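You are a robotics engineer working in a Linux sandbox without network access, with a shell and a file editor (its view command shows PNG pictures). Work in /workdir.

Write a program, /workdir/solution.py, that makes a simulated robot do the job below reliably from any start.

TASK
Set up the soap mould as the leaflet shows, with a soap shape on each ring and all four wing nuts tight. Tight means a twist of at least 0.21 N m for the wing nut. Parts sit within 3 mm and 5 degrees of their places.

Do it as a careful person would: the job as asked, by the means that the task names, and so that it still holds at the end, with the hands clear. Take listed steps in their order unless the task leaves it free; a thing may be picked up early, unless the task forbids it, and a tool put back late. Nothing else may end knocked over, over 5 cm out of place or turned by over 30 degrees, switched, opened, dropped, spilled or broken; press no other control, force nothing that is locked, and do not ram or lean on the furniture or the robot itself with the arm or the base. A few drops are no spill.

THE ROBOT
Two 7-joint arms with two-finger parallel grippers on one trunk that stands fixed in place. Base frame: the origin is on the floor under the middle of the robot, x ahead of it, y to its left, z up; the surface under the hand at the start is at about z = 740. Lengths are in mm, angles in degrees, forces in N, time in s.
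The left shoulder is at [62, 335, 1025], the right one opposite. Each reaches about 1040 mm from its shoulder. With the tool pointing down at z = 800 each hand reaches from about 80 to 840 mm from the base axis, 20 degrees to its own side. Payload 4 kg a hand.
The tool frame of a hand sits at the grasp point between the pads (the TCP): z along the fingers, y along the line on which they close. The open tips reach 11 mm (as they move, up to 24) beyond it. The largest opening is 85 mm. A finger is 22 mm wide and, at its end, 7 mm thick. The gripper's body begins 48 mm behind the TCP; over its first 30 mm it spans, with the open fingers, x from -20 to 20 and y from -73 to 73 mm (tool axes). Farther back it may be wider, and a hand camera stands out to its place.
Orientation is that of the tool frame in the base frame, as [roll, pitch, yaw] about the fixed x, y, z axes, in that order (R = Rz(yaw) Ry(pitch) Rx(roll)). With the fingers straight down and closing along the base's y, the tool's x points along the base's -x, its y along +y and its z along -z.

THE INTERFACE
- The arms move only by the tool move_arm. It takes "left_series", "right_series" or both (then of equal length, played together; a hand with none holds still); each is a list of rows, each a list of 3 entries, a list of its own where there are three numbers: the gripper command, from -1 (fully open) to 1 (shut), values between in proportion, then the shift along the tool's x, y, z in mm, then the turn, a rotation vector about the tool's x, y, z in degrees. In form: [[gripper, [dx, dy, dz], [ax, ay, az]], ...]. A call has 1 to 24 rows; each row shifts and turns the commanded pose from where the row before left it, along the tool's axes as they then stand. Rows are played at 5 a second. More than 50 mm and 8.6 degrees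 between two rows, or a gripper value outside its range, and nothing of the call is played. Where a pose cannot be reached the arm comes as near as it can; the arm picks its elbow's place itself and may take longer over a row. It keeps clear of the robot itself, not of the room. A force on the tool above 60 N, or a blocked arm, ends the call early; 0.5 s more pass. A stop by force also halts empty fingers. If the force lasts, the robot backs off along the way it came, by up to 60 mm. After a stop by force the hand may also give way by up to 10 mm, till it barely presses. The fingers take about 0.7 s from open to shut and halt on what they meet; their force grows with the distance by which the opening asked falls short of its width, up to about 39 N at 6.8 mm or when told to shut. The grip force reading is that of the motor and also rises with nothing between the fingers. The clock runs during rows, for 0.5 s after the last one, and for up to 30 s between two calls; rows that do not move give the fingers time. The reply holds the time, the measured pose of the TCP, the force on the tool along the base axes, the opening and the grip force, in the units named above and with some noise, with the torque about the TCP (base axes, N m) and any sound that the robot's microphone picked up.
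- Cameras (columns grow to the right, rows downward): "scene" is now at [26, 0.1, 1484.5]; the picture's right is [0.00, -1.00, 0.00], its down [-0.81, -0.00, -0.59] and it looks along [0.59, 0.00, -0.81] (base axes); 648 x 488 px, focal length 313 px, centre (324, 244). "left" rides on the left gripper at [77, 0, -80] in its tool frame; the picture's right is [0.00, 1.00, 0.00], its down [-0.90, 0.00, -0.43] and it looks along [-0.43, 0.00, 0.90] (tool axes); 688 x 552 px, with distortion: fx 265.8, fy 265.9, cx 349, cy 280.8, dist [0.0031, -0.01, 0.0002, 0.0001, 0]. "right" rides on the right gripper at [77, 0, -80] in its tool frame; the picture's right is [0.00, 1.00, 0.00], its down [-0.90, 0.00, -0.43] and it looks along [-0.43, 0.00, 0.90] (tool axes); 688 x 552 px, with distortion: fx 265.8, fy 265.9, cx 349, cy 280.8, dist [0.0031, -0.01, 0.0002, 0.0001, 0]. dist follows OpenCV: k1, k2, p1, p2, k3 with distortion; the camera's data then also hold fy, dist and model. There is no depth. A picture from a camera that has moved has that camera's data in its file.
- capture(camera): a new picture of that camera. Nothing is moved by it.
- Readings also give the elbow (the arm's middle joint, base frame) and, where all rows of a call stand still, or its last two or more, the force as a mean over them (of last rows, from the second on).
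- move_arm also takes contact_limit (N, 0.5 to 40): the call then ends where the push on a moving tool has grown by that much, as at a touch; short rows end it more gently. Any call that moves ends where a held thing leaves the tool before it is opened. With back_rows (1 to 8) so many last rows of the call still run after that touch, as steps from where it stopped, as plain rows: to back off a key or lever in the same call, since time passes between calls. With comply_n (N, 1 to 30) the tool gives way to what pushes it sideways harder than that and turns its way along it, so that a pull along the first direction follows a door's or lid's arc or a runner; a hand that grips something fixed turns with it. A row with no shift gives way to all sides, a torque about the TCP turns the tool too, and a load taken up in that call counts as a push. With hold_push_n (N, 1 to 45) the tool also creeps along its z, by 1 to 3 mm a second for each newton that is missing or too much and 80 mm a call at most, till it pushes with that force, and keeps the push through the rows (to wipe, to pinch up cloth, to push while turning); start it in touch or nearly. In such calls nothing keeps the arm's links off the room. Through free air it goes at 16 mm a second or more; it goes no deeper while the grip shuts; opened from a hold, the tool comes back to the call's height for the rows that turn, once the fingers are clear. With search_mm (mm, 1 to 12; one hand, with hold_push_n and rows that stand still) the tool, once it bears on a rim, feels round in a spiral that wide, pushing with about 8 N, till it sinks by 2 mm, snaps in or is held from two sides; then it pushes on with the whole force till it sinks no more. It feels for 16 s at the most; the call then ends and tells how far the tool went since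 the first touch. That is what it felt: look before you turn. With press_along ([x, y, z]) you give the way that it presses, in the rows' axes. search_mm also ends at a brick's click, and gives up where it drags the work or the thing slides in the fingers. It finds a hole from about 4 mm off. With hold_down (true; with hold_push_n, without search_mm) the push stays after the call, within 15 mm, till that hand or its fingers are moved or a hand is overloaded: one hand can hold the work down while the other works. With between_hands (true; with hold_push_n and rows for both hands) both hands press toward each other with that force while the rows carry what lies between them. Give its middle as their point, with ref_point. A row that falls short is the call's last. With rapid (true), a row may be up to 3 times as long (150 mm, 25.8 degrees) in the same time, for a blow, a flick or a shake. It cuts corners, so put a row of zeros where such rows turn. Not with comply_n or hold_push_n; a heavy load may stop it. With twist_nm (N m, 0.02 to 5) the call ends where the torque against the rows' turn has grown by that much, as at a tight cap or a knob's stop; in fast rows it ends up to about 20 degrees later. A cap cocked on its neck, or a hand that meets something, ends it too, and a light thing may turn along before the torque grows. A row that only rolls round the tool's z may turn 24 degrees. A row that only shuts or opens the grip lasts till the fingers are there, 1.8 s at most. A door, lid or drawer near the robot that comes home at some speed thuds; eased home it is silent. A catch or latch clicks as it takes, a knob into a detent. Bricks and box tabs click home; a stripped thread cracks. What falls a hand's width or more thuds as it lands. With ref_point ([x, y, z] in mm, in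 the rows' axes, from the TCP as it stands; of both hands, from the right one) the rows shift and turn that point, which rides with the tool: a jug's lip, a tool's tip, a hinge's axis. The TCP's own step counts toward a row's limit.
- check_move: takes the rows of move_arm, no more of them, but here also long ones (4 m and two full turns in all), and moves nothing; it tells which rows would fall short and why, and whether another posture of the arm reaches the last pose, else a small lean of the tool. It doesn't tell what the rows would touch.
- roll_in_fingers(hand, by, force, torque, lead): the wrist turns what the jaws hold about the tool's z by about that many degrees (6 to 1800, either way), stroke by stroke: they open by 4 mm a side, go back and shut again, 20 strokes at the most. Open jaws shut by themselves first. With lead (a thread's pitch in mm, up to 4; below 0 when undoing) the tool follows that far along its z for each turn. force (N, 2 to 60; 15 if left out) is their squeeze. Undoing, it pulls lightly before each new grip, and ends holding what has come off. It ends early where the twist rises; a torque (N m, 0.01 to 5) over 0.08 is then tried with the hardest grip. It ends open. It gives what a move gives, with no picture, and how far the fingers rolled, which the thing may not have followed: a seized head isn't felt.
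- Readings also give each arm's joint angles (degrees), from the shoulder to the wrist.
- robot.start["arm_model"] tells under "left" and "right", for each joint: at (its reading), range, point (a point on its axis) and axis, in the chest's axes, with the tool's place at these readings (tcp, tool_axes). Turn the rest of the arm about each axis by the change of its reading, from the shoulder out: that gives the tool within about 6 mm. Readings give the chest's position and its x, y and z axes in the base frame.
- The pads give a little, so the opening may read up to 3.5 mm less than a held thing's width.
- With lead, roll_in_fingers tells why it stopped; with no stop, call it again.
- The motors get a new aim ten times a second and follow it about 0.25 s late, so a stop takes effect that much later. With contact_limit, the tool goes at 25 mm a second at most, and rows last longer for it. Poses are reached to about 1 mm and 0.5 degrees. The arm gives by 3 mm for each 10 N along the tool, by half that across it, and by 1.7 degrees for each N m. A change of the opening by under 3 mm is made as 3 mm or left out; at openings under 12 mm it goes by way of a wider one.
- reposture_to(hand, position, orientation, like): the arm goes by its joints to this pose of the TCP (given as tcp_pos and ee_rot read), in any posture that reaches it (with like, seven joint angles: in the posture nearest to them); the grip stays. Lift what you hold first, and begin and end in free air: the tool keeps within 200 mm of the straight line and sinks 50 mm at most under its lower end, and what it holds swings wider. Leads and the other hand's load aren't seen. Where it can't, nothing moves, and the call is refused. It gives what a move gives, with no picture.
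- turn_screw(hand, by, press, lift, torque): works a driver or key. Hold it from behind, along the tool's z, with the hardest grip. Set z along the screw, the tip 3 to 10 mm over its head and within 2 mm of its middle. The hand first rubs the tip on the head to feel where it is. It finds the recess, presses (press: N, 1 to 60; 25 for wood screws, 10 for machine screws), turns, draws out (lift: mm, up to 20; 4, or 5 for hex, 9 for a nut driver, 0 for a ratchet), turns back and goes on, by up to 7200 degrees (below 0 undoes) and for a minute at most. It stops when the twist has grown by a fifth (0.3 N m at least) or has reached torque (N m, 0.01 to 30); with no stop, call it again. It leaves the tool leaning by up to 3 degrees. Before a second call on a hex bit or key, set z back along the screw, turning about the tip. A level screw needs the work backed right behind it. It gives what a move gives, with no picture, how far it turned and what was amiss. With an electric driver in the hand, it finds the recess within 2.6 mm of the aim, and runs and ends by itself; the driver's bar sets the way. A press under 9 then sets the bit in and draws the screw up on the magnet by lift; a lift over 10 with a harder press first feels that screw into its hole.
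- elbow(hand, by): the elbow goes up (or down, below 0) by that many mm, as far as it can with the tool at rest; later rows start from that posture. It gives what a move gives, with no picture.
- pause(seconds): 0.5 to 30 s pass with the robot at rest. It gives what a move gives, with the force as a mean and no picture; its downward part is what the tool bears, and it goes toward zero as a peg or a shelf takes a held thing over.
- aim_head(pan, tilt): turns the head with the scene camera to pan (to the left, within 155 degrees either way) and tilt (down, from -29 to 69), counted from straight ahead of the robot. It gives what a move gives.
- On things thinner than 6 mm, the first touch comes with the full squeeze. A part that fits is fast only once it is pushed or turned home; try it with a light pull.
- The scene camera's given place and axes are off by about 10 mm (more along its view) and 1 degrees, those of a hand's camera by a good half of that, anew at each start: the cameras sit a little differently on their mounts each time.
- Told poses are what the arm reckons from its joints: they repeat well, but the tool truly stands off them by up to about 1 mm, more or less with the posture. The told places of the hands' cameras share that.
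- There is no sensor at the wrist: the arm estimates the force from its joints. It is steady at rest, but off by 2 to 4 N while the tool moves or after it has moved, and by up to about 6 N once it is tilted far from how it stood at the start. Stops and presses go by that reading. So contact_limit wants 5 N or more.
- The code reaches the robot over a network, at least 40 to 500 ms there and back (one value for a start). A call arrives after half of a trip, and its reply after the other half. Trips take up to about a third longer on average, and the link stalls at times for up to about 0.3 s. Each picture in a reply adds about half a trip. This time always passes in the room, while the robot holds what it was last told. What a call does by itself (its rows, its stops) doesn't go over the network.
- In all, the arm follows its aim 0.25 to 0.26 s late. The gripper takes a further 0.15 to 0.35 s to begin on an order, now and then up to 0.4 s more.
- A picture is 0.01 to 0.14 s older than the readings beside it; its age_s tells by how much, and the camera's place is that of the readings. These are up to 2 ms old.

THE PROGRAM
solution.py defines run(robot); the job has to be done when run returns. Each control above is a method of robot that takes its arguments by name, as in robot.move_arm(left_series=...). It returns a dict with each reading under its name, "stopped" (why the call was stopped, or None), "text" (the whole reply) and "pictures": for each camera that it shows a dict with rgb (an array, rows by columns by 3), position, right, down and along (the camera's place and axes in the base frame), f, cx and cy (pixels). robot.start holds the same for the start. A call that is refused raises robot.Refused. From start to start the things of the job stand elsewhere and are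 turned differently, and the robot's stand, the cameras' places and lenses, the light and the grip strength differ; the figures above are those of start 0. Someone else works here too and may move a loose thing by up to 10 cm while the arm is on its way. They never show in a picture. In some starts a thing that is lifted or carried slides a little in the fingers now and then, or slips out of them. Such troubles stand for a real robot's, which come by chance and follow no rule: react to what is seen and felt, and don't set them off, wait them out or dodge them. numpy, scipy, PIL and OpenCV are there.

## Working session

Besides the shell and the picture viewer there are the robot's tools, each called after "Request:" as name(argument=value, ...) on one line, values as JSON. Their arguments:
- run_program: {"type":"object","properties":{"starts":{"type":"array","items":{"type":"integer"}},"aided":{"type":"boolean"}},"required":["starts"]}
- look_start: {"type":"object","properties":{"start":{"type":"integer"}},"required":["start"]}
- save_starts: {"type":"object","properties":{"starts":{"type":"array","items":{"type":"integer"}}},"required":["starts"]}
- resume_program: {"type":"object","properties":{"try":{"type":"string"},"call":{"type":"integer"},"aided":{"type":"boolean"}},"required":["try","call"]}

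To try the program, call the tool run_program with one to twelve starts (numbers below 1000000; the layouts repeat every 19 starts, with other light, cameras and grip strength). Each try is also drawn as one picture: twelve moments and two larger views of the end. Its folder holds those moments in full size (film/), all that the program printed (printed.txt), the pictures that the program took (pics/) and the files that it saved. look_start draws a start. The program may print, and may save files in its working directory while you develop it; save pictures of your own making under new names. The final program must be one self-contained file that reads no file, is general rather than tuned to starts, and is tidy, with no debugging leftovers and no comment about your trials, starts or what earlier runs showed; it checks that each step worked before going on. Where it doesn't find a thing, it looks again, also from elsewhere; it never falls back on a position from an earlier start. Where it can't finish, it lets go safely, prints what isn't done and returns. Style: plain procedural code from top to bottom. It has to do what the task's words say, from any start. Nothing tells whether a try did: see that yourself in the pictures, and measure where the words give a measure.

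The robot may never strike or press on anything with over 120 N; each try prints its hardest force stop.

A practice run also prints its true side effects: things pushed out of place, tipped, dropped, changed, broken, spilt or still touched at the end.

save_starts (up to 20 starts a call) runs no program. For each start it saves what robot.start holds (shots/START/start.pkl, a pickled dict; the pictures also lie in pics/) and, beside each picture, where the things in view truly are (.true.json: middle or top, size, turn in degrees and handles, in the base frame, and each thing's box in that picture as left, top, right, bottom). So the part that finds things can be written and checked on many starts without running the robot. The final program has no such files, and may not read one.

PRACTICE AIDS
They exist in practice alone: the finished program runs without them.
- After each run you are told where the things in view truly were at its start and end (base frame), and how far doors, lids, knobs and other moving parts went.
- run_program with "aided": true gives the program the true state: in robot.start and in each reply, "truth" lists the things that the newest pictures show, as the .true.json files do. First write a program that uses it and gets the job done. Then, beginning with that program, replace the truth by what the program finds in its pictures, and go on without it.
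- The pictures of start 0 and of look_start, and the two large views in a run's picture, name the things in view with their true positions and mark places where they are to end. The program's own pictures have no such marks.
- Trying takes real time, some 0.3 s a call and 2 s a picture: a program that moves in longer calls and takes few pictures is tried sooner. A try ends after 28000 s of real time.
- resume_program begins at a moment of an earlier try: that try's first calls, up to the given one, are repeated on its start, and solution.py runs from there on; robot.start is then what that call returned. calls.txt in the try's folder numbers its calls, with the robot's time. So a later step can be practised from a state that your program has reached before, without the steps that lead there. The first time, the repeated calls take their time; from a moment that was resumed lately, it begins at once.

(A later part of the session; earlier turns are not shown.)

```bash
cd /workdir; cat src/a_parts.py src/b_arms.py
```

```text
"""Sets up the soap mould as its leaflet shows.

The hand cameras are calibrated on the mould base. Each part is then found by its
colour and outline, measured by fitting its edges, gripped, measured again in the
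hand, lined up over its place and felt home. Lengths are in mm, angles in degrees.
"""
from contextlib import suppress
from itertools import compress, product

import cv2
import numpy as np
from scipy.linalg import block_diag
from scipy.optimize import least_squares
from scipy.spatial.transform import Rotation

TABLE = 740.0       # height of the table top
FLOOR = 18.0        # heights from here on are over the underside of the mould base
LINER = 18.3
RIM = 58.0
CLAMP_TOP = 70.0
THREAD = 76.0       # how far down a nut slides on its stud before the thread takes it
STUD_TOP = 83.0
RACK = 8.0          # how far the rack holds its parts over the table
HUB = 14.7          # a nut's width across its hub
STUDS = [(x, y) for x in (-112, 112) for y in (-90, 90)]
RINGS = np.array([(x, y) for x in (-62, 0, 62) for y in (-41, 41)])
HANDS = ('left', 'right')
SIDE = {'left': 1, 'right': -1}
OTHER = {'left': 'right', 'right': 'left'}
STILL = [0.0, 0.0, 0.0]

arms = {}           # what is known of each arm and its camera
things = []         # what is known of the things on the table
last_seen = {}      # for each kind, the last pose of a part that is no longer where it was
room = {}           # how near the wall on the right may be, and how far the table surely reaches


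class Trouble(Exception):
    """A step did not work."""


# ---------------------------------------------------------------- poses

def rigid(position, axes):
    pose = np.eye(4)
    pose[:3, :3], pose[:3, 3] = axes, position
    return pose


def frame(position=STILL, yaw=0.0, pitch=0.0, roll=0.0):
    return rigid(position, Rotation.from_euler('xyz', [roll, pitch, yaw], degrees=True).as_matrix())


def tool_frame(position, azimuth, lean=0.0):
    """Fingers down with the camera on the side of azimuth; a lean turns its view away from them."""
    return frame(position, azimuth, -lean) @ np.diag([1.0, -1, -1, 1])


def apply(pose, points):
    return np.asarray(points, float) @ pose[:3, :3].T + pose[:3, 3]


def inverse(pose):
    return np.linalg.inv(pose)


def shifted(pose, shift):
    return frame(shift) @ pose


def raised(pose, height):
    return shifted(pose, (0, 0, height))


def twisted(pose, twist):
    """The pose after a shift and a turn (radians) about its own origin, both in base axes."""
    result = shifted(pose, twist[:3])
    result[:3, :3] = Rotation.from_rotvec(twist[3:]).as_matrix() @ pose[:3, :3]
    return result


def twist_between(start, end):
    turn = Rotation.from_matrix(end[:3, :3] @ start[:3, :3].T).as_rotvec()
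    return np.r_[end[:3, 3] - start[:3, 3], turn]


def yaw_of(pose):
    return np.degrees(np.arctan2(pose[1, 0], pose[0, 0]))


def wrap(angle, period=360.0):
    return (angle + period / 2) % period - period / 2


def distance(a, b, lever):
    """How far two poses differ, a turn counting by its effect at this lever."""
    return np.linalg.norm(twist_between(a, b) * np.repeat((1, lever), 3))


def apart(a, b):
    return np.linalg.norm(a[:2, 3] - b[:2, 3])


# ---------------------------------------------------------------- the parts
# A part's frame has its origin under its middle, x along its length and z up.

def rectangle(x, y):
    return np.array([(-x, -y), (x, -y), (x, y), (-x, y)], float)


def arc(x, y, radius, start=0, end=360, count=20):
    angles = np.radians(np.linspace(start, end, count, endpoint=end - start < 360))
    return np.c_[x + radius * np.cos(angles), y + radius * np.sin(angles)]


def turned_copies(points, count):
    spatial = np.c_[points, np.zeros(len(points))]
    return np.vstack([apply(frame(yaw=360 * k / count), spatial)[:, :2] for k in range(count)])


def loop(outline, z, weight=1.0):
    """Edges round an outline, as rows of start, end and weight."""
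    points = np.c_[outline, np.full(len(outline), z)]
    return np.c_[points, np.roll(points, -1, 0), np.full(len(points), weight)]


def prism(outline, low, high, low_weight=0.3):
    count = len(outline)
    uprights = np.c_[outline, np.full(count, low), outline, np.full(count, high), np.full(count, 0.6)]
    return np.vstack([loop(outline, high), loop(outline, low, low_weight), uprights])


def plate(profile, half_thickness):
    """Edges of an upright plate with this side view."""
    edges = prism(np.array(profile, float), -half_thickness, half_thickness)[:, [0, 2, 1, 3, 5, 4, 6]]
    edges[:, 6] = np.where(np.maximum(edges[:, 2], edges[:, 5]) > 0, 1.0, 0.3)
    return edges


def part(top, height, colour, period, edges, solids, posts=(), bulk=None):
    """top: outline seen from above; period: the turn after which it looks the same; solids: boxes
    that hide what lies behind them; posts: upright cylinders; bulk: boxes to keep the hand out of."""
    bulk = bulk or [(*top.min(0), 0, *top.max(0), height)]
    bulk += [(x - radius, y - radius, 0, x + radius, y + radius, high + 2) for x, y, radius, _, high in posts]
    return dict(top=top, height=height, colour=colour, period=period, edges=edges,
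                solids=np.array(solids, float), posts=posts, bulk=np.array(bulk, float))


def wall(half_length, half_width, grooves, holes):
    outline = [(-half_length, -half_width), (half_length, -half_width), (half_length, half_width)]
    solids, last = [(-half_length, -half_width, 0, half_length, half_width - 5, 40)], half_length
    for middle, half in grooves:
        outline += [(middle + half, half_width), (middle + half, half_width - 5),
                    (middle - half, half_width - 5), (middle - half, half_width)]
        solids.append((middle + half, 0, 0, last, half_width, 40))
        last = middle - half
    outline.append((-half_length, half_width))
    solids.append((-half_length, 0, 0, last, half_width, 40))
    edges = np.vstack([prism(np.array(outline, float), 0, 40)] + [loop(arc(x, 0, 3.5), 40) for x in holes])
    return part(rectangle(half_length, half_width), 40, 'pine', 360, edges, solids)


def divider(colour, stretches):
    """stretches: from where to where the plate has which lower and upper edge."""
    profile = [(x, low) for *ends, low, _ in stretches for x in ends]
    profile += [(x, high) for *ends, _, high in stretches for x in ends][::-1]
    profile = [point for point, before in zip(profile, [None] + profile) if point != before]
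    solids = [(start, -1.8, low, end, 1.8, high) for start, end, low, high in stretches]
    return part(rectangle(stretches[-1][1], 2), 40, colour, 180, plate(profile, 1.8), solids)


def soap(outline, colour, period):
    middles = (outline + np.roll(outline, -1, 0)) / 2
    core = [(min(x, 0), min(y, 0), 0, max(x, 0), max(y, 0), 24) for x, y in middles[::3] * 0.9]
    edges = np.vstack([loop(outline, 24), loop(outline, 0, 0.3)])
    return part(outline, 24, colour, period, edges, core + [(-6, -6, 0, 6, 6, 24)])


def wing_nut():
    wing = np.array([(7.3, 1.3), (16.4, 9.1), (16.4, 15.1), (14.3, 17.6), (9.8, 17.6), (5.3, 9)])
    wings = [np.delete(plate(wing * (side, 1), 1.6), [5, 11], 0) for side in (1, -1)]
    edges = np.vstack([loop(arc(0, 0, 7.5), 9), loop(arc(0, 0, 3.3), 9), loop(arc(0, 0, 7.5), 0, 0.4)] + wings)
    solids = [(-x, -y, 0, x, y, 9) for x, y in arc(0, 0, 7.5, 15, 75, 5)]
    for inner, outer, low, high in ((7, 9.5, 4, 11), (8, 12, 5.5, 13.2), (10, 14, 7.6, 17.2), (14, 16.1, 9, 14)):
        solids += [(inner, -1.6, low, outer, 1.6, high), (-outer, -1.6, low, -inner, 1.6, high)]
    top = turned_copies(np.array([(16.3, 2), (6.5, 3), (3, 7.3), (-3, 7.3), (-6.5, 3), (-16.3, 2)]), 2)
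    return part(top, 9, 'brass', 180, edges, solids, [(0, 0, 7.5, 1, 8)], [(-16.4, -2, 0, 16.4, 2, 17.6)])


def on_sheet(points):
    """Points of the leaning leaflet, given to the right of and up from the middle of its foot."""
    right, up = np.moveaxis(np.asarray(points, float), -1, 0)
    return np.stack([up * np.sin(np.radians(30)), -right, 4 + up * np.cos(np.radians(30))], -1)


SHEET = on_sheet(rectangle(210, 148.5) + (0, 148.5))
PARTS = {
    'base': part(rectangle(132, 106), FLOOR, 'busy', 180,
                 np.vstack([loop(rectangle(90, 79), LINER), loop(rectangle(131.4, 105.4), FLOOR - 0.5, 0.7)]),
                 [(x0, y0, 0, x1, y1, FLOOR - 1) for x0, x1 in ((-131, -90), (-90, 90), (90, 131))
                  for y0, y1 in ((-105, -79), (-79, 79), (79, 105))],
                 [(x, y, 3, FLOOR + 3, STUD_TOP - 2) for x, y in STUDS]),
    'leaflet': part(rectangle(40, 210) + (40, 0), 4, 'white', 360,
                    np.c_[SHEET, np.roll(SHEET, -1, 0), np.ones(4)],
                    [(k * 15 + 15, -210, 0, 170, 210, k * 26 + 26) for k in range(10)],
                    bulk=[(k * 15 - 8, -218, 0, 180, 218, k * 26 + 30) for k in range(10)]),
    'rack': part(rectangle(70, 92), 15, None, 180, None, [(-66, -80, 0, 66, 80, 14)]),
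    'long wall': wall(127, 10, [(97, 6.5), (31, 2.5), (-31, 2.5), (-97, 6.5)], (-112, 112)),
    'end wall': wall(84, 5.7, [(0, 2.5)], ()),
    'long divider': divider('blue', [(-95, -33.5, 0, 39.7), (-33.5, -28.5, 0, 19.5), (-28.5, 28.5, 0, 39.7),
                                     (28.5, 33.5, 0, 19.5), (33.5, 95, 0, 39.7)]),
    'cross divider': divider('white', [(-84, -2.5, 0, 39.7), (-2.5, 2.5, 20.5, 39.7), (2.5, 84, 0, 39.7)]),
    'clamp bar': part(rectangle(101, 16), 12, 'brown', 180,
                      np.vstack([prism(rectangle(100.9, 15.9), 0, 12), loop(arc(-90, 0, 3.75), 12),
                                 loop(arc(90, 0, 3.75), 12)]), [(-100.9, -15.9, 0, 100.9, 15.9, 12)]),
    'heart': soap(np.vstack([[(0, -15.5)], arc(8, 6.5, 9, -42, 150, 12), arc(-8, 6.5, 9, 30, 222, 12)]), 'red', 360),
    'star': soap(turned_copies(np.vstack([arc(0, 14.9, 2.1, 20, 160, 4), [(-5.5, 7.5)]]), 5), 'yellow', 72),
    'flower': soap(turned_copies(arc(0, 10.3, 6.2, 4, 176, 7)[:-1], 6), 'purple', 60),
    'stud': part(arc(0, 0, 3), 13, None, 360, np.vstack([loop(arc(0, 0, 2.1), 13), loop(arc(0, 0, 3), 0, 0.3)]),
                 [(-x, -y, 0, x, y, 9.5) for x, y in arc(0, 0, 3, 20, 70, 3)], [(0, 0, 3, 0, 9.5)]),
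    'wing nut': wing_nut(),
}
SOAPS = ('heart', 'star', 'flower')
SAME_UPSIDE_DOWN = SOAPS + ('long wall', 'end wall', 'clamp bar')
RACKED = ('end wall', 'long divider', 'cross divider')


def size_of(kind):
    return np.abs(PARTS[kind]['top']).max()


def is_small(kind):
    return size_of(kind) < 30


def middle_of(body):
    return apply(body['pose'], (0, 0, PARTS[body['kind']]['height'] / 2))


def tilt_of(pose):
    return np.degrees(np.arccos(np.clip(pose[2, 2], -1, 1)))


def has_fallen(body):
    return tilt_of(body['pose']) > 4


def frame_points(kind):
    """Points along a part's edges, 4 mm apart at the most."""
    return np.vstack([np.linspace(edge[:3], edge[3:6], 2 + int(np.linalg.norm(edge[3:6] - edge[:3]) / 4))[1:]
                      for edge in PARTS[kind]['edges']])


def finger_tip(opening):
    """How far the tips reach beyond the TCP."""
    return 24.3 - 57.15 * (1 - np.sqrt(1 - ((opening / 2 - 5) / 57.15) ** 2))


def hand_boxes(opening):
    """The gripper as boxes in the tool frame."""
    tip, inner = finger_tip(opening), opening / 2
    finger = [(-11, inner, tip - 38, 11, inner + 7.5, tip), (-8, inner, tip - 38, 8, inner + 14, tip - 15),
              (-18, inner / 2 + 10, -60, 18, inner + 22, tip - 40), (-12, inner, -75, 12, inner / 2 + 52, tip - 44)]
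    mirrored = [(x0, -y1, z0, x1, -y0, z1) for x0, y0, z0, x1, y1, z1 in finger]
    return np.array(finger + mirrored + [(-24, -40, -75, 24, 40, -55)])


WRIST_BOXES = np.array([(45, -25, -115, 105, 25, -62)]
                       + [(-x, -y, -330, x, y, -75) for x, y in ((48, 15), (36, 36), (15, 48))])
PARTS['hand'] = dict(bulk=np.vstack([hand_boxes(50), WRIST_BOXES]))


def corners(box):
    return np.array([(box[i], box[j], box[k]) for i in (0, 3) for j in (1, 4) for k in (2, 5)], float)


def thing(kind, pose, placed=False):
    return dict(kind=kind, pose=pose, placed=placed)


def all_of(*kinds):
    return [t for t in things if t['kind'] in kinds]


def loose(*kinds):
    return [t for t in all_of(*kinds) if not t['placed']]


def mould():
    """The base and all that is set on it."""
    return all_of('base') + [t for t in things if t['placed']]


def others(*left_out):
    return [t for t in things if not any(t is gone for gone in left_out)]


def forget(body):
    last_seen[body['kind']] = body['pose']
    things[:] = others(body)


# ---------------------------------------------------------------- the arms

CARRY = TABLE + 150     # height of the TCP on its ways
ELBOW_ROOM = 85.0       # how far the elbow keeps from the wall
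ELBOW_SHARE = {'left': -0.15, 'right': 0.0}     # how much of the hand's turn the elbow may take
REST = {'left': (330, 480, 1030), 'right': (330, -335, 1030)}
SHORT = 'unable to reach its goal'


def note(reply):
    for hand in HANDS:
        pose = frame(reply[hand + '_tcp_pos'])
        pose[:3, :3] = Rotation.from_euler('xyz', reply[hand + '_ee_rot'], degrees=True).as_matrix()
        arms[hand].update(tool=pose, joints=np.array(reply[hand + '_joint angles']),
                          width=reply[hand + '_grip_width'], twist=reply[hand + '_wrist_torque'][2])
        arms[hand]['force'] = np.array(reply[hand + '_wrist_force'])  # dev
    return reply


def forward(hand, joints):
    """The tool's pose, and each joint's axis and a point on it."""
    model, pose, axes, points = arms[hand]['model'], arms[hand]['chest'], [], []
    given = np.array(model['axis']) / np.linalg.norm(model['axis'], axis=1)[:, None]
    turns = Rotation.from_rotvec(given * np.radians(joints - model['at'])[:, None]).as_matrix()
    for axis, point, turn in zip(given, np.array(model['point']), turns):
        axes.append(pose[:3, :3] @ axis)
        points.append(apply(pose, point))
        step = np.eye(4)
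        step[:3, :3], step[:3, 3] = turn, point - turn @ point
        pose = pose @ step
    tool = np.eye(4)
    tool[:3, :3], tool[:3, 3] = np.array(model['tool_axes']).T, model['tcp']
    return pose @ tool, np.array(axes), np.array(points)


def elbow(hand, joints):
    return forward(hand, joints)[2][3]


def wrist(pose):
    return apply(pose, (0, 0, -310))


def bearing(hand, pose):
    """The direction from the shoulder to the wrist."""
    offset = wrist(pose) - arms[hand]['shoulder']
    return np.degrees(np.arctan2(offset[1], offset[0]))


def wrist_turn(hand, pose):
    """How far the camera is turned from pointing away from the shoulder, in the last joint's sense."""
    return -SIDE[hand] * wrap(yaw_of(pose) - bearing(hand, pose))


def present_turn(hand):
    last = arms[hand]['joints'][6]
    return last + wrap(wrist_turn(hand, arms[hand]['tool']) - last)


def nudge(hand, joints, pose, free=1):
    """Joint angles nearer to this pose by the least motion of the free joints, and how far off the tool was."""
    tool, axes, points = forward(hand, joints)
    error = twist_between(tool, pose) * (1, 1, 1, 300, 300, 300)
    jacobian = np.vstack([np.cross(axes, tool[:3, 3] - points).T, 300 * axes.T]) * free
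    step = np.linalg.solve(jacobian.T @ jacobian + 25 * np.eye(7), jacobian.T @ error)
    return joints + np.degrees(np.clip(step, -0.4, 0.4)), np.linalg.norm(error)


def posture(hand, pose):
    """Joint angles with the elbow up, and how near they come to a limit (below 0: out of reach)."""
    turn = wrist_turn(hand, pose)
    joints = np.array([-SIDE[hand] * bearing(hand, pose), 35, ELBOW_SHARE[hand] * turn, 85, 0, 60, turn])
    for _ in range(25):
        joints, error = nudge(hand, joints, pose, (1, 1, 0, 1, 1, 1, 1))
        if error < 0.5:
            break
    limits = np.array(arms[hand]['model']['range'])
    return joints, np.minimum(joints - limits[:, 0], limits[:, 1] - joints).min() - error


def astray(hand, joints):
    """Whether the elbow has swung far from its top, or toward the wall."""
    shoulder, middle, end = forward(hand, joints)[2][[1, 3, 5]]
    aside = np.cross(end - shoulder, middle - shoulder)[2] / np.linalg.norm((end - shoulder)[:2])
    return abs(aside) > 130 or (aside < 0 and middle[1] < room['wall'] + ELBOW_ROOM)


def hand_corners(tool, opening):
    return apply(tool, np.vstack([corners(box) for box in np.vstack([hand_boxes(opening), WRIST_BOXES])]))


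def off_wall(tool):
    return hand_corners(tool, 85)[:, 1].min() - room['wall']


def off_table(tool, opening):
    return hand_corners(tool, opening)[:, 2].min() - TABLE


def grip_for(opening):
    return float(np.clip(1 - 2 * opening / 85, -1, 1))


def steps_to(start, end, turn=None, length=45.0, angle=8.0):
    """Poses on the straight way, turning about the vertical by turn if it is given."""
    turn = wrap(yaw_of(end) - yaw_of(start)) if turn is None else turn
    rest = Rotation.from_matrix((frame(yaw=turn) @ start)[:3, :3].T @ end[:3, :3]).as_rotvec()
    shift = end[:3, 3] - start[:3, 3]
    count = int(max(1, np.ceil(np.linalg.norm(shift) / length),
                    np.ceil((abs(turn) + np.degrees(np.linalg.norm(rest))) / angle)))
    poses = []
    for share in np.arange(1, count + 1) / count:
        pose = frame(start[:3, 3] + share * shift, share * turn)
        pose[:3, :3] = pose[:3, :3] @ start[:3, :3] @ Rotation.from_rotvec(share * rest).as_matrix()
        poses.append(pose)
    return poses


def play(robot, hand, rows, **options):
    """Plays rows of shift and turn. Returns why the hand stopped short, or None."""
    for first in range(0, len(rows), 24):
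        series = [[arms[hand]['grip'], *row] for row in rows[first:first + 24]]
        stopped = note(robot.move_arm(**{hand + '_series': series}, **options))['stopped']
        if stopped:
            return stopped


def follow(robot, hand, goals, **options):
    """Goes through these poses. Returns why the hand stopped short, or None."""
    goals = list(goals)
    while goals:
        rows, last = [], arms[hand]['tool']
        while goals and len(rows) < 24:
            for pose in steps_to(last, goals.pop(0), length=48, angle=8.4):
                step, last = inverse(last) @ pose, pose
                rows.append([step[:3, 3].tolist(), Rotation.from_matrix(step[:3, :3]).as_rotvec(degrees=True).tolist()])
        stopped = play(robot, hand, rows, **options)
        if stopped or distance(arms[hand]['tool'], last, 150) > 10:
            return stopped or SHORT


def glide(robot, hand, poses):
    """Follows these poses, raising the elbow wherever it is about to swing out."""
    while True:
        joints, count = arms[hand]['joints'], 0
        for pose in poses:
            joints = nudge(hand, nudge(hand, joints, pose)[0], pose)[0]
            if count > 1 and astray(hand, joints):
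                break
            count += 1
        stopped, poses = follow(robot, hand, poses[:count]), poses[count:]
        if stopped or not poses:
            return stopped
        note(robot.elbow(hand=hand, by=200))


def move(robot, hand, goal, length=45.0, **options):
    return follow(robot, hand, steps_to(arms[hand]['tool'], goal, length=length), **options)


def check(stopped):
    if stopped:
        raise Trouble('the hand was ' + stopped)


def set_grip(robot, hand, opening):
    arms[hand]['grip'] = grip_for(opening)
    play(robot, hand, [[STILL, STILL]])


def front_of_leaflet():
    return min([t['pose'][0, 3] - 90 for t in all_of('leaflet')], default=np.inf)


def way_to(hand, goal):
    """Up, back from the leaflet, across with the wrist turning the way it can, forward and down."""
    start = arms[hand]['tool']
    turn = (bearing(hand, goal) - SIDE[hand] * wrist_turn(hand, goal)
            - bearing(hand, start) + SIDE[hand] * present_turn(hand))
    front = np.inf if apart(start, goal) < 60 and abs(turn) < 30 else front_of_leaflet()
    high = [raised(pose, max(0, CARRY - pose[2, 3])) for pose in (start, goal)]
    back = [shifted(pose, (min(0, front - pose[0, 3]), 0, 0)) for pose in high]
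    across = steps_to(back[0], back[1], turn, length=40)
    shoulder = arms[hand]['shoulder'][:2]
    near = min([270] + [np.linalg.norm(wrist(pose)[:2] - shoulder) for pose in back])
    for pose in across:
        offset = wrist(pose)[:2] - shoulder
        pose[:2, 3] += offset * max(0, near / np.linalg.norm(offset) - 1)
        pose[1, 3] -= min(0, off_wall(pose))
    poses = []
    for leg in (steps_to(start, high[0]), steps_to(high[0], back[0]), across, steps_to(back[1], high[1]),
                steps_to(high[1], goal)):
        last = poses[-1] if poses else start
        if len(leg) > 1 or not np.allclose(leg[0], last, atol=1e-3):
            poses += ([last] if poses else []) + leg
    return poses or [goal]


def straighten(robot, hand, pose):
    """Goes to this pose by the joints, in the planned posture. Where no way is found, it tries from nearby."""
    angles = Rotation.from_matrix(pose[:3, :3]).as_euler('xyz', degrees=True)
    for shift in ((20, 0, 15), (0, -20 * SIDE[hand], 15), (20, 0, 15), (0, -20 * SIDE[hand], 15)):
        try:
            return note(robot.reposture_to(hand=hand, position=pose[:3, 3].tolist(), orientation=angles.tolist(),
                                           like=posture(hand, pose)[0].tolist()))
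        except robot.Refused:
            move(robot, hand, shifted(arms[hand]['tool'], shift))
    raise Trouble('the %s arm finds no way into its posture' % hand)


def backed(tool, way):
    return tool @ frame((0, 0, -way))


def aloft(hand, pose):
    """An easy pose high over the table, on the way to or from this one."""
    across = SIDE[hand] * np.clip(SIDE[hand] * pose[1, 3], 50, 330)
    return tool_frame((420, across, TABLE + 290), yaw_of(pose))


def travel(robot, hand, goal):
    """Goes to a pose through free air, with the other hand out of the way."""
    park(robot, OTHER[hand])
    arms[hand]['parked'] = False
    stopped = glide(robot, hand, way_to(hand, goal))
    if stopped == SHORT:
        print('      SHORT', hand, goal[:3, 3].round(), arms[hand]['tool'][:3, 3].round(), arms[hand]['joints'])  # dev
        glide(robot, hand, way_to(hand, aloft(hand, arms[hand]['tool'])))
        straighten(robot, hand, aloft(hand, goal))
        stopped = glide(robot, hand, way_to(hand, goal))
    check(stopped)


def rest_pose(hand):
    return tool_frame(REST[hand], 90)


def park(robot, hand):
    if not arms[hand]['parked']:
        rest = rest_pose(hand)
        stopped = glide(robot, hand, way_to(hand, rest))
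        if stopped or np.abs(arms[hand]['joints'] - posture(hand, rest)[0]).max() > 20:
            straighten(robot, hand, rest)
        arms[hand]['parked'] = True


def park_both(robot):
    for hand in HANDS:
        park(robot, hand)
```

```bash
cd /workdir; cat src/c_see.py
```

```text
# ---------------------------------------------------------------- seeing

# Hue, its tolerance, the saturation that counts in full and the least brightness, against the table's.
COLOURS = {'pine': (-60, 16, 0.22, -0.25), 'brown': (-33, 15, 0.2, -0.75), 'blue': (135, 30, 0.18, -0.6),
           'red': (4, 16, 0.45, -0.7), 'yellow': (-80, 14, 0.5, -0.35), 'purple': (50, 20, 0.3, -0.7),
           'brass': (-74, 20, 0.3, -1.6)}


def camera_pose(picture):
    pose = frame(picture['position'])
    pose[:3, :3] = Rotation.from_matrix(np.array([picture[k] for k in ('right', 'down', 'along')]).T).as_matrix()
    return pose


def look(robot, hand):
    arm = arms[hand]
    note(robot.pause(seconds=0.5))
    picture = robot.capture(camera=hand)['pictures'][hand]
    rgb = picture['rgb'].astype(np.float32)
    view = dict(hand=hand, tool=arm['tool'], pose=arm['tool'] @ arm['mount'], width=arm['width'],
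                focal=np.array([picture['f'], picture['fy']]), centre=np.array([picture['cx'], picture['cy']]),
                dist=picture['dist'], rgb=rgb, light=cv2.GaussianBlur((rgb / 255) ** 2.2, (0, 0), 0.7))
    view['clear'] = clear_of_hand(view)
    return view


def look_from_head(robot):
    picture = robot.capture(camera='scene')['pictures']['scene']
    return dict(pose=camera_pose(picture), focal=np.full(2, picture['f']), dist=np.zeros(5),
                centre=np.array([picture['cx'], picture['cy']]), rgb=picture['rgb'].astype(np.float32))


def project(view, points):
    local = apply(inverse(view['pose']), points)
    depth = np.maximum(local[..., 2], 1.0)
    x, y = local[..., 0] / depth, local[..., 1] / depth
    r2 = np.minimum(x * x + y * y, 3.5)
    k1, k2, p1, p2, k3 = view['dist']
    scale = 1 + r2 * (k1 + r2 * (k2 + r2 * k3))
    return np.stack([x * scale + 2 * p1 * x * y + p2 * (r2 + 2 * x * x),
                     y * scale + p1 * (r2 + 2 * y * y) + 2 * p2 * x * y], -1) * view['focal'] + view['centre']


def sample(image, pixels, how=cv2.INTER_LINEAR):
    pixels = np.clip(pixels, -1e4, 1e4).astype(np.float32)
    return cv2.remap(image, pixels[..., 0], pixels[..., 1], how)


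def blank(mask, view, pose, boxes, margin):
    """Strikes boxes from a mask of the picture."""
    for box in boxes:
        points = apply(pose, corners(box))
        if apply(inverse(view['pose']), points)[:, 2].min() > 5:
            ends = np.linspace(points[:, None], points[None], 4).reshape(-1, 3)
            hull = cv2.convexHull(np.clip(project(view, ends), -3000, 3000).round().astype(np.int32))
            cv2.fillConvexPoly(mask, hull, 0)
            cv2.polylines(mask, [hull], True, 0, 2 * margin + 1)


def clear_of_hand(view):
    mask = np.zeros(view['rgb'].shape[:2], np.uint8)
    mask[4:-4, 4:-4] = 1
    blank(mask, view, view['tool'], hand_boxes(view['width']), 2 if arms[view['hand']]['calibrated'] else 20)
    other = arms[OTHER[view['hand']]]
    blank(mask, view, other['tool'], np.vstack([hand_boxes(other['width']), WRIST_BOXES]), 2)
    return mask


def tones(view):
    """Redness, blueness and brightness of each pixel, as logarithms against the table's."""
    if 'tones' not in view:
        log = np.log(cv2.GaussianBlur(view['rgb'], (0, 0), 0.8) + 6)
        values = np.dstack([log[..., 0] - log[..., 1], log[..., 2] - log[..., 1], log.max(2)])
        lit = values[(view['clear'] > 0) & (values[..., 2] > 4.4) & (values[..., 2] < 5.54)][::7]
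        arm = arms[view['hand']]
        if 'table' not in arm:
            cool = lit[:, 1] - lit[:, 0]
            arm['table'] = np.median(lit[cool > np.percentile(cool, 85) - 0.08], 0)
        like = lit[np.linalg.norm(lit[:, :2] - arm['table'][:2], axis=1) < 0.05]
        view['tones'] = values - (np.median(like, 0) if len(like) > 1500 else arm['table'])
    return view['tones']


def likeness(view, colour, shade=0.0):
    """How much each pixel looks like this colour, from 0 to 1. shade: how much darker it may be."""
    red, blue, bright = np.moveaxis(tones(view), 2, 0)
    saturation = np.hypot(red, blue)
    if colour == 'white':
        return np.clip(1.6 - saturation / 0.15, 0, 1) * np.clip((bright + 0.3) / 0.7, 0, 1)
    if colour == 'busy':
        return np.maximum(np.clip(saturation / 0.12 - 0.7, 0, 1), np.clip(bright / 0.12 - 1, 0, 1))
    hue, tolerance, full, darkest = COLOURS[colour]
    off = wrap(np.degrees(np.arctan2(blue, red)) - hue) / tolerance
    return (np.exp(-0.5 * off ** 4) * np.clip(2 * saturation / full - 1, 0, 1)
            * np.clip((bright + shade - darkest) / 0.25 + 0.3, 0, 1)).astype(np.float32)


def hidden(points, eye, bodies):
    covered = np.zeros(len(points), bool)
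    for body in bodies:
        local, solids = inverse(body['pose']), PARTS[body['kind']]['solids']
        origin = apply(local, eye)
        rays = (apply(local, points) - origin + 1e-9)[:, None]
        low, high = (solids[:, :3] + 0.15 - origin) / rays, (solids[:, 3:] - 0.15 - origin) / rays
        enter, leave = np.minimum(low, high).max(2), np.maximum(low, high).min(2)
        covered |= ((enter < leave) & (enter < 1) & (leave > 0)).any(1)
    return covered


def edge_points(view, body):
    """Points a few pixels apart along a body's edges, with their directions and weights."""
    model, eye = PARTS[body['kind']], view['pose'][:3, 3]
    edges = [model['edges']]
    for x, y, radius, low, high in model['posts']:
        sight = (x, y) - apply(inverse(body['pose']), eye)[:2]
        across = np.array([-sight[1], sight[0]]) * radius / max(np.linalg.norm(sight), 1)
        edges += [[*side, low, *side, high, 0.7] for side in ((x, y) + across, (x, y) - across)]
    edges = np.vstack(edges)
    starts, spans = apply(body['pose'], edges[:, :3]), (edges[:, 3:6] - edges[:, :3]) @ body['pose'][:3, :3].T
    sights = starts + spans / 2 - eye
    pixels = np.linalg.norm(np.cross(spans, sights), axis=1) * view['focal'][0] / (sights ** 2).sum(1)
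    counts = np.clip(pixels / 3, 1, 120).astype(int)
    index = np.repeat(np.arange(len(edges)), counts)
    shares = np.concatenate([(np.arange(n) + 0.5) / n for n in counts])
    weights = edges[:, 6] * np.minimum(pixels / 3, 1)
    directions = spans / np.linalg.norm(spans, axis=1)[:, None]
    return starts[index] + spans[index] * shares[:, None], directions[index], weights[index]


def trace(view, bodies, blockers, reach):
    """How strongly the picture changes across the bodies' visible edges, up to reach pixels to each side."""
    points, directions, weights = map(np.concatenate, zip(*[edge_points(view, body) for body in bodies]))
    pixels = project(view, points)
    seen = sample(view['clear'], pixels[None], cv2.INTER_NEAREST)[0] > 0
    near = [body for body in blockers if apart(body['pose'], bodies[0]['pose']) < 330]
    seen[seen] = ~hidden(points[seen], view['pose'][:3, 3], bodies + near)
    if seen.sum() < 8:
        return None
    points, directions, weights, pixels = points[seen], directions[seen], weights[seen], pixels[seen]
    along = project(view, points + 0.2 * directions) - pixels
    along /= np.linalg.norm(along, axis=1)[:, None] + 1e-9
    normal = np.c_[-along[:, 1], along[:, 0]]
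    gain = np.stack([((project(view, points + 0.1 * axis) - pixels) * normal).sum(1) * 10 for axis in np.eye(3)], 1)
    offsets = np.arange(-np.ceil(reach) - 1.5, np.ceil(reach) + 1.6, 0.5)
    lines = pixels[:, None] + normal[:, None] * offsets[:, None]
    profile = sum(sample(view['light'], lines + side * along[:, None], cv2.INTER_CUBIC) for side in (-1, 0, 1)) / 3
    rise = profile[:, 3:] - profile[:, :-3]
    change = np.linalg.norm(rise, axis=2)
    level = np.maximum(profile[:, 3:] + profile[:, :-3], 0).mean(2) / 2 + 0.01
    strength = np.clip(change / level ** 0.6 / 0.16 - 0.15, 0, 1)
    strength *= sample(view['clear'], (lines[:, 3:] + lines[:, :-3]) / 2, cv2.INTER_NEAREST)
    lever, across = points - bodies[0]['pose'][:3, 3], bodies[0]['pose'][:3, 1]
    return dict(offsets=(offsets[3:] + offsets[:-3]) / 2, change=change, strength=strength, weights=weights,
                pixels=pixels,  # dev
                jacobian=np.c_[gain, np.cross(lever, gain)], sense=np.sign(rise.sum(2)),
                widening=gain @ across * np.sign(lever @ across))


def nearest_edges(traced, reach):
    """For each point the offset of the likeliest edge in the picture, its strength and its brighter side."""
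    change, offsets = traced['change'], traced['offsets']
    peaks = (change[:, 1:-1] > change[:, :-2]) & (change[:, 1:-1] >= change[:, 2:])
    score = peaks * traced['strength'][:, 1:-1] * np.exp(-0.5 * (offsets[1:-1] / (0.6 * reach)) ** 2)
    rows, best = np.arange(len(change)), score.argmax(1) + 1
    before, peak, after = (change[rows, best + k] for k in (-1, 0, 1))
    fine = np.clip(0.25 * (before - after) / np.minimum(before - 2 * peak + after, -1e-9), -0.5, 0.5)
    return offsets[best] + fine, traced['strength'][rows, best] * (score.max(1) > 0), traced['sense'][rows, best]


def move_bodies(bodies, twist):
    change = twisted(bodies[0]['pose'], twist) @ inverse(bodies[0]['pose'])
    for body in bodies:
        body['pose'] = change @ body['pose']


def sweep(views, bodies, blockers, shift, turn, plane=np.eye(4)):
    """Moves the bodies in the x-y plane of this frame, by up to a shift and a turn about the
    first one's origin, to where most of their edges show."""
    model = PARTS[bodies[0]['kind']]
    top = apply(bodies[0]['pose'], (0, 0, model['height']))
    scale = views[0]['focal'][0] / max(min(np.linalg.norm(view['pose'][:3, 3] - top) for view in views) / 1.2, 70)
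    size = size_of(bodies[0]['kind'])
    swing = np.radians(turn) * size
    step = max(1.2 / scale, shift / 10, swing / 8)
    shifts, swings = (np.arange(-round(limit / step), round(limit / step) + 1) * step for limit in (shift, swing))
    grid = np.stack(np.meshgrid(shifts, shifts, swings), -1).reshape(-1, 3)
    twists = np.c_[grid[:, :2] @ plane[:3, :2].T, np.outer(grid[:, 2] / size, plane[:3, 2])]
    score = np.zeros(len(grid))
    for view in views:
        traced = trace(view, bodies, blockers, min(60, (1.4 * shift + swing) * scale))
        if traced:
            change, offsets = traced['change'], traced['offsets']
            crests = traced['strength'] * (change >= cv2.dilate(change, np.ones((1, 3), np.uint8)))
            spread = 2 * int(step * scale) + 1
            crests = cv2.blur(cv2.dilate(crests, np.ones((1, spread), np.uint8)), (spread, 1))
            rows = np.arange(0, len(crests), 1 + len(crests) // 400)
            columns = ((twists @ traced['jacobian'][rows].T - offsets[0]) * 2).round().astype(int)
            shown = crests[rows, np.clip(columns, 0, len(offsets) - 1)]
            score += shown @ traced['weights'][rows] * len(crests) / len(rows)
    distance = (grid ** 2).sum(1) / (2 * shift ** 2 + swing ** 2)
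    move_bodies(bodies, twists[np.argmax(score * (1 - 0.1 * distance))])


def fit(views, bodies, blockers, slack, reaches=(5, 3, 2, 1.5), axes=np.eye(4)):
    """Moves the bodies as one onto their edges in the pictures. slack: how far they may be off along and
    about each of the axes. Returns the share of their visible edges that the pictures bear out."""
    start, support, both = bodies[0]['pose'], 0.0, np.kron(np.eye(2), axes[:3, :3])
    stiffness = both @ np.diag(1 / (np.r_[slack[:3], np.radians(slack[3:])] + 1e-4) ** 2) @ both.T
    for reach in reaches:
        traces = [t for t in (trace(view, bodies, blockers, reach) for view in views) if t]
        if not traces:
            return 0.0
        offsets, strengths, senses = zip(*[nearest_edges(t, reach) for t in traces])
        offsets, strengths = np.concatenate(offsets), np.concatenate(strengths)
        jacobian, weights = (np.concatenate([t[key] for t in traces]) for key in ('jacobian', 'weights'))
        # Two more unknowns for each picture: how far bright areas spread, and how wide the light makes a body look.
        jacobian = np.c_[jacobian, block_diag(*senses).T, block_diag(*[t['widening'] for t in traces]).T]
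        prior = block_diag(stiffness, np.eye(2 * len(traces)) / 0.2 ** 2)
        so_far = np.r_[twist_between(start, bodies[0]['pose']), np.zeros(2 * len(traces))]
        twist = 0 * so_far
        for width in (0.6 * reach, 0.4 * reach, 0.25 * reach, 0.25 * reach):
            trust = 4 * weights * strengths / (1 + ((offsets - jacobian @ twist) / width) ** 2) ** 2
            twist = np.linalg.solve(jacobian.T @ (jacobian * trust[:, None]) + prior,
                                    jacobian.T @ (trust * offsets) - prior @ so_far)
        move_bodies(bodies, twist[:6])
        agrees = (np.abs(offsets - jacobian @ twist) < 0.8) * np.minimum(2 * strengths, 1)
        support = agrees @ weights / (weights.sum() + 3)
    return support


ON_TABLE = (10, 10, 0, 0, 0, 10)
ON_MOULD = (5, 5, 0.3, 0.02, 0.02, 3)


def plan_view(views, colour, known, centre, span, height, step):
    """The pictures' likeness to a colour on a level plane, with known things struck out."""
    xs, ys = (centre[k] + np.arange(-span[k], span[k] + step / 2, step) for k in (0, 1))
    grid = np.dstack([*np.meshgrid(xs, ys), np.full((len(ys), len(xs)), height)])
    total, weights = 0, 1e-9
    for view in views:
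        mask = view['clear'].copy()
        for body in known:
            if body['kind'] != 'rack':
                blank(mask, view, body['pose'], PARTS[body['kind']]['bulk'], 2)
        pixels, sights = project(view, grid), view['pose'][:3, 3] - grid
        distance = np.linalg.norm(sights, axis=2)
        weight = sample(mask, pixels, cv2.INTER_NEAREST) * (sights[..., 2] / distance) ** 6 * (300 / distance) ** 2
        total, weights = total + weight * sample(likeness(view, colour), pixels), weights + weight
    return (total / weights).astype(np.float32), xs, ys


def stencil(kind, yaw, step):
    """A filter for the part's top against a band around it."""
    top = PARTS[kind]['top']
    outline = apply(frame(yaw=yaw), np.c_[top, np.zeros(len(top))])[:, :2] / step
    band = int(8 / step)
    half = np.abs(outline).max(0).astype(int) + band + 2
    inside = np.zeros(2 * half[::-1] + 1, np.uint8)
    cv2.fillPoly(inside, [((outline + half) * 16).round().astype(np.int32)], 1, shift=4)
    around = cv2.dilate(inside, cv2.getStructuringElement(cv2.MORPH_ELLIPSE, (2 * band + 1,) * 2)) - inside
    return (inside / inside.sum() - around / around.sum()).astype(np.float32)


def sightings(kind, views, known, centre, span, count):
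    """The likeliest places of a part by its colour and outline, best first, with their scores."""
    model, size = PARTS[kind], size_of(kind)
    step = 1.5 if size < 30 or max(span) < 200 else 2.5
    scene, xs, ys = plan_view(views, model['colour'], known, centre, np.add(span, size), TABLE + model['height'], step)
    yaws = np.arange(0, model['period'], 12) if size < 30 else np.arange(0, 180, 2.5)
    best, best_yaw = np.full(scene.shape, -1.0, np.float32), np.zeros(scene.shape)
    for yaw in yaws:
        score = cv2.filter2D(scene, -1, stencil(kind, yaw, step), borderType=cv2.BORDER_CONSTANT)
        best_yaw[score > best] = yaw
        best = np.maximum(best, score)
    best *= np.outer(np.abs(ys - centre[1]) <= span[1], np.abs(xs - centre[0]) <= span[0])
    found = []
    for _ in range(count):
        row, column = np.unravel_index(best.argmax(), best.shape)
        pose = frame((xs[column], ys[row], TABLE), best_yaw[row, column])
        found.append((float(best[row, column]), pose))
        taken = rectangle(*(np.abs(model['top']).max(0) + 12))
        outline = (apply(pose, np.c_[taken, np.zeros(4)])[:, :2] - (xs[0], ys[0])) / step
        cv2.fillPoly(best, [outline.round().astype(np.int32)], 0)
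    return found


def groove_contrast(views, body):
    """How much more a wall's top is broken on its grooved side than on the other."""
    half_width = PARTS[body['kind']]['top'][:, 1].max()
    middles = (0,) if body['kind'] == 'end wall' else (-97, -31, 31, 97)
    total = 0.0
    for view, middle in product(views, middles):
        strips = np.dstack([*np.meshgrid(middle + np.arange(-16.0, 17), np.array([1, -1]) * (half_width - 2.5)),
                            np.full((2, 33), 40)])
        pixels = project(view, apply(body['pose'], strips))
        if sample(view['clear'], pixels, cv2.INTER_NEAREST).all():
            colours = np.log(sample(view['rgb'], pixels) + 6)
            plain = np.linspace(colours[:, :5].mean(1), colours[:, -5:].mean(1), 33, axis=1)
            breaks = cv2.blur(np.linalg.norm(colours - plain, axis=2), (3, 1))[:, 10:-10].max(1)
            total += (breaks[0] - breaks[1]) * np.linalg.norm(pixels[0, 0] - pixels[0, -1]) / 33
    return total


def best_fit(kind, poses, views, known, reaches):
    bodies = [thing(kind, pose) for pose in poses]
    return max(((fit(views, [body], known, ON_TABLE, reaches), body) for body in bodies), key=lambda result: result[0])


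def measure(kind, pose, views, known, heights=None, shift=10):
    """The part that fits best near this pose, whichever way round, and how well it fits."""
    model, starts = PARTS[kind], []
    small = is_small(kind)
    views = sorted(views, key=lambda view: apart(view['pose'], pose))[:3]
    if heights is None:
        heights = {pose[2, 3]} | ({TABLE, TABLE + RACK} if kind in RACKED else set())
    for height, turn in product(heights, range(0, model['period'], 36) if small else (0,)):
        body = thing(kind, frame((*pose[:2, 3], height), yaw_of(pose) + turn))
        sweep(views, [body], known, shift, 20 if small else 3)
        starts.append(body['pose'])
    support, body = best_fit(kind, starts, views, known, (5, 3, 2, 1.5))
    if not small and kind != 'base':
        slid = [body['pose'] @ frame((along, 0, 0)) for along in range(-21, 22, 3)]
        body = best_fit(kind, slid, views, known, (3, 1.5))[1]
        if kind.endswith('wall') and groove_contrast(views, body) < 0:
            body['pose'] = body['pose'] @ frame(yaw=180)
        support = fit(views, [body], known, ON_TABLE, (3, 2, 1.5))
    turn = wrap(yaw_of(body['pose']) - yaw_of(pose), model['period'])
    body['pose'] = frame(body['pose'][:3, 3], yaw_of(pose) + turn)
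    return support, body


# ---------------------------------------------------------------- seeing a part that has fallen

ANYHOW = (8, 8, 8, 12, 12, 12)
CHANCE = np.random.default_rng(0)


def evidence(view, colour, known):
    """How much each pixel speaks for or against an unknown thing of this colour."""
    like, unexplained = likeness(view, colour, 0.5), np.ones_like(view['clear'])
    for body in known:
        for box in PARTS[body['kind']]['solids']:
            rest = np.ones_like(unexplained)
            blank(rest, view, body['pose'], [box], 1)
            covered = view['clear'] > rest
            if covered.any() and like[covered].mean() > 0.4:
                unexplained &= rest
    return ((like * (0.4 + 0.6 * unexplained) - 0.3) * view['clear']).astype(np.float32)


def shown(views, points):
    """The evidence at these points, taken over all pictures; none under the table."""
    seen = np.mean([sample(view['evidence'], project(view, points)) for view in views], 0)
    return np.where(points[..., 2] > TABLE - 4, seen, -0.5)


def probes(kind):
    """Points inside a part and points just outside it, counted from its middle."""
    rim = CHANCE.choice(frame_points(kind), 96) - (0, 0, PARTS[kind]['height'] / 2)
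    shrunk = CHANCE.uniform(0.4, 0.95, (64, 1)) ** (1 if is_small(kind) else 0.1, 1, 1)
    return rim[:64] * shrunk, rim[64:] + 3 * np.sign(rim[64:])


def blobs(kind, views, centre, span):
    """Poses of a part's middle in which it fills what shows its colour; distinct ones, the best first."""
    inside, outside = probes(kind)

    def score(spots, turns):
        within, around = (spots[:, None] + points @ turns.transpose(0, 2, 1) for points in (inside, outside))
        return shown(views, within).mean(1) - 0.5 * np.maximum(shown(views, around), -0.3).mean(1)

    spots = CHANCE.uniform((*np.subtract(centre, span), TABLE), (*np.add(centre, span), TABLE + 100), (600, 600, 3))
    odds = np.maximum(shown(views, spots), 0.001).astype(float).ravel() ** 2
    spots = CHANCE.choice(spots.reshape(-1, 3), 24000, p=odds / odds.sum())
    angles = CHANCE.uniform(-1, 1, (24000, 3)) * (180, 90 if is_small(kind) else 30, 180)
    turns = Rotation.from_euler('xyz', angles, degrees=True).as_matrix()
    scores = score(spots, turns)
    best = np.argsort(-scores)[:600]
    spots, turns, scores = spots[best], turns[best], scores[best]
    strides = (0.6, 0.6, 0.6, 0, 0, 0) if is_small(kind) else (4, 0.6, 0.6, 0, 0.01, 0.01)
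    for step in np.geomspace(8, 0.5, 120):
        change = CHANCE.normal(0, step, (600, 6)) * strides
        new_spots = spots + np.einsum('nij,nj->ni', turns, change[:, :3])
        new_turns = turns @ Rotation.from_rotvec(change[:, 3:]).as_matrix()
        new_scores = score(new_spots, new_turns)
        better = new_scores > scores
        spots[better], turns[better], scores[better] = new_spots[better], new_turns[better], new_scores[better]
    kept = []
    for index in np.argsort(-scores):
        near = np.linalg.norm(spots[kept] - spots[index], axis=1) < 25
        parallel = np.abs(np.einsum('nij,ij->nj', turns[kept], turns[index])).min(1) > 0.985
        if scores[index] > scores.max() / 2 and not (near & parallel).any():
            kept.append(index)
    return [rigid(spots[index], turns[index]) for index in kept]


def sunk_into(body, known):
    """The share of the part that would lie within the table or known things."""
    points = apply(body['pose'], frame_points(body['kind']))
    within = points[:, 2] < TABLE - 3
    for other in known:
        local, solids = apply(inverse(other['pose']), points)[:, None], PARTS[other['kind']]['solids']
        within |= ((local > solids[:, :3] - 1) & (local < solids[:, 3:] + (1, 1, -3))).all(2).any(1)
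    return within.mean()


def righted(body):
    """The same part, counted as standing if it does, and else as the least way round from how it was last seen."""
    kind, poses = body['kind'], [body['pose']]
    if kind in SAME_UPSIDE_DOWN:
        poses.append(body['pose'] @ frame((0, 0, PARTS[kind]['height']), pitch=180))
    pose = min(poses, key=tilt_of)
    if tilt_of(pose) < 6:
        return thing(kind, frame(pose[:3, 3], yaw_of(pose)))
    if tilt_of(pose) > 45:
        pose = max(poses, key=lambda pose: pose[:3, 0] @ last_seen.get(kind, pose)[:3, 0])
    return thing(kind, pose)


def find_fallen(kind, views, known, centre, span):
    """The part that fits best in this stretch of the table, however it lies, with how well it fits; none or one."""
    known = [body for body in known if body['kind'] != 'rack']
    views = [dict(view, evidence=evidence(view, PARTS[kind]['colour'], known)) for view in views]
    middle, inside = frame((0, 0, PARTS[kind]['height'] / 2)), probes(kind)[0]

    def ranked(poses, reaches):
        results = []
        for pose in poses:
            body = thing(kind, pose @ inverse(middle))
            support = fit(views, [body], known, ANYHOW, reaches)
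            coloured = np.clip(shown(views, apply(body['pose'] @ middle, inside)[None]).mean() / 0.5 + 0.6, 0, 1)
            results.append((support * coloured * (1 - sunk_into(body, known)), body))
        return sorted(results, key=lambda result: -result[0])

    count, slides = (400, (0,)) if is_small(kind) else (80, (-16, 0, 16))
    results = ranked(blobs(kind, views, centre, span)[:count], (6, 4, 3, 1.5))
    DEBUG[:] = results  # dev
    for _ in range(2):
        results = ranked([body['pose'] @ middle @ rigid((slide, 0, 0), np.diag(signs)) for _, body in results[:2]
                          for signs in ((1, 1, 1), (-1, -1, 1), (1, -1, -1), (-1, 1, -1)) for slide in slides],
                         (6, 4, 2, 1.5))
    return [(support, righted(body)) for support, body in results[:1]]
DEBUG = []  # dev
```

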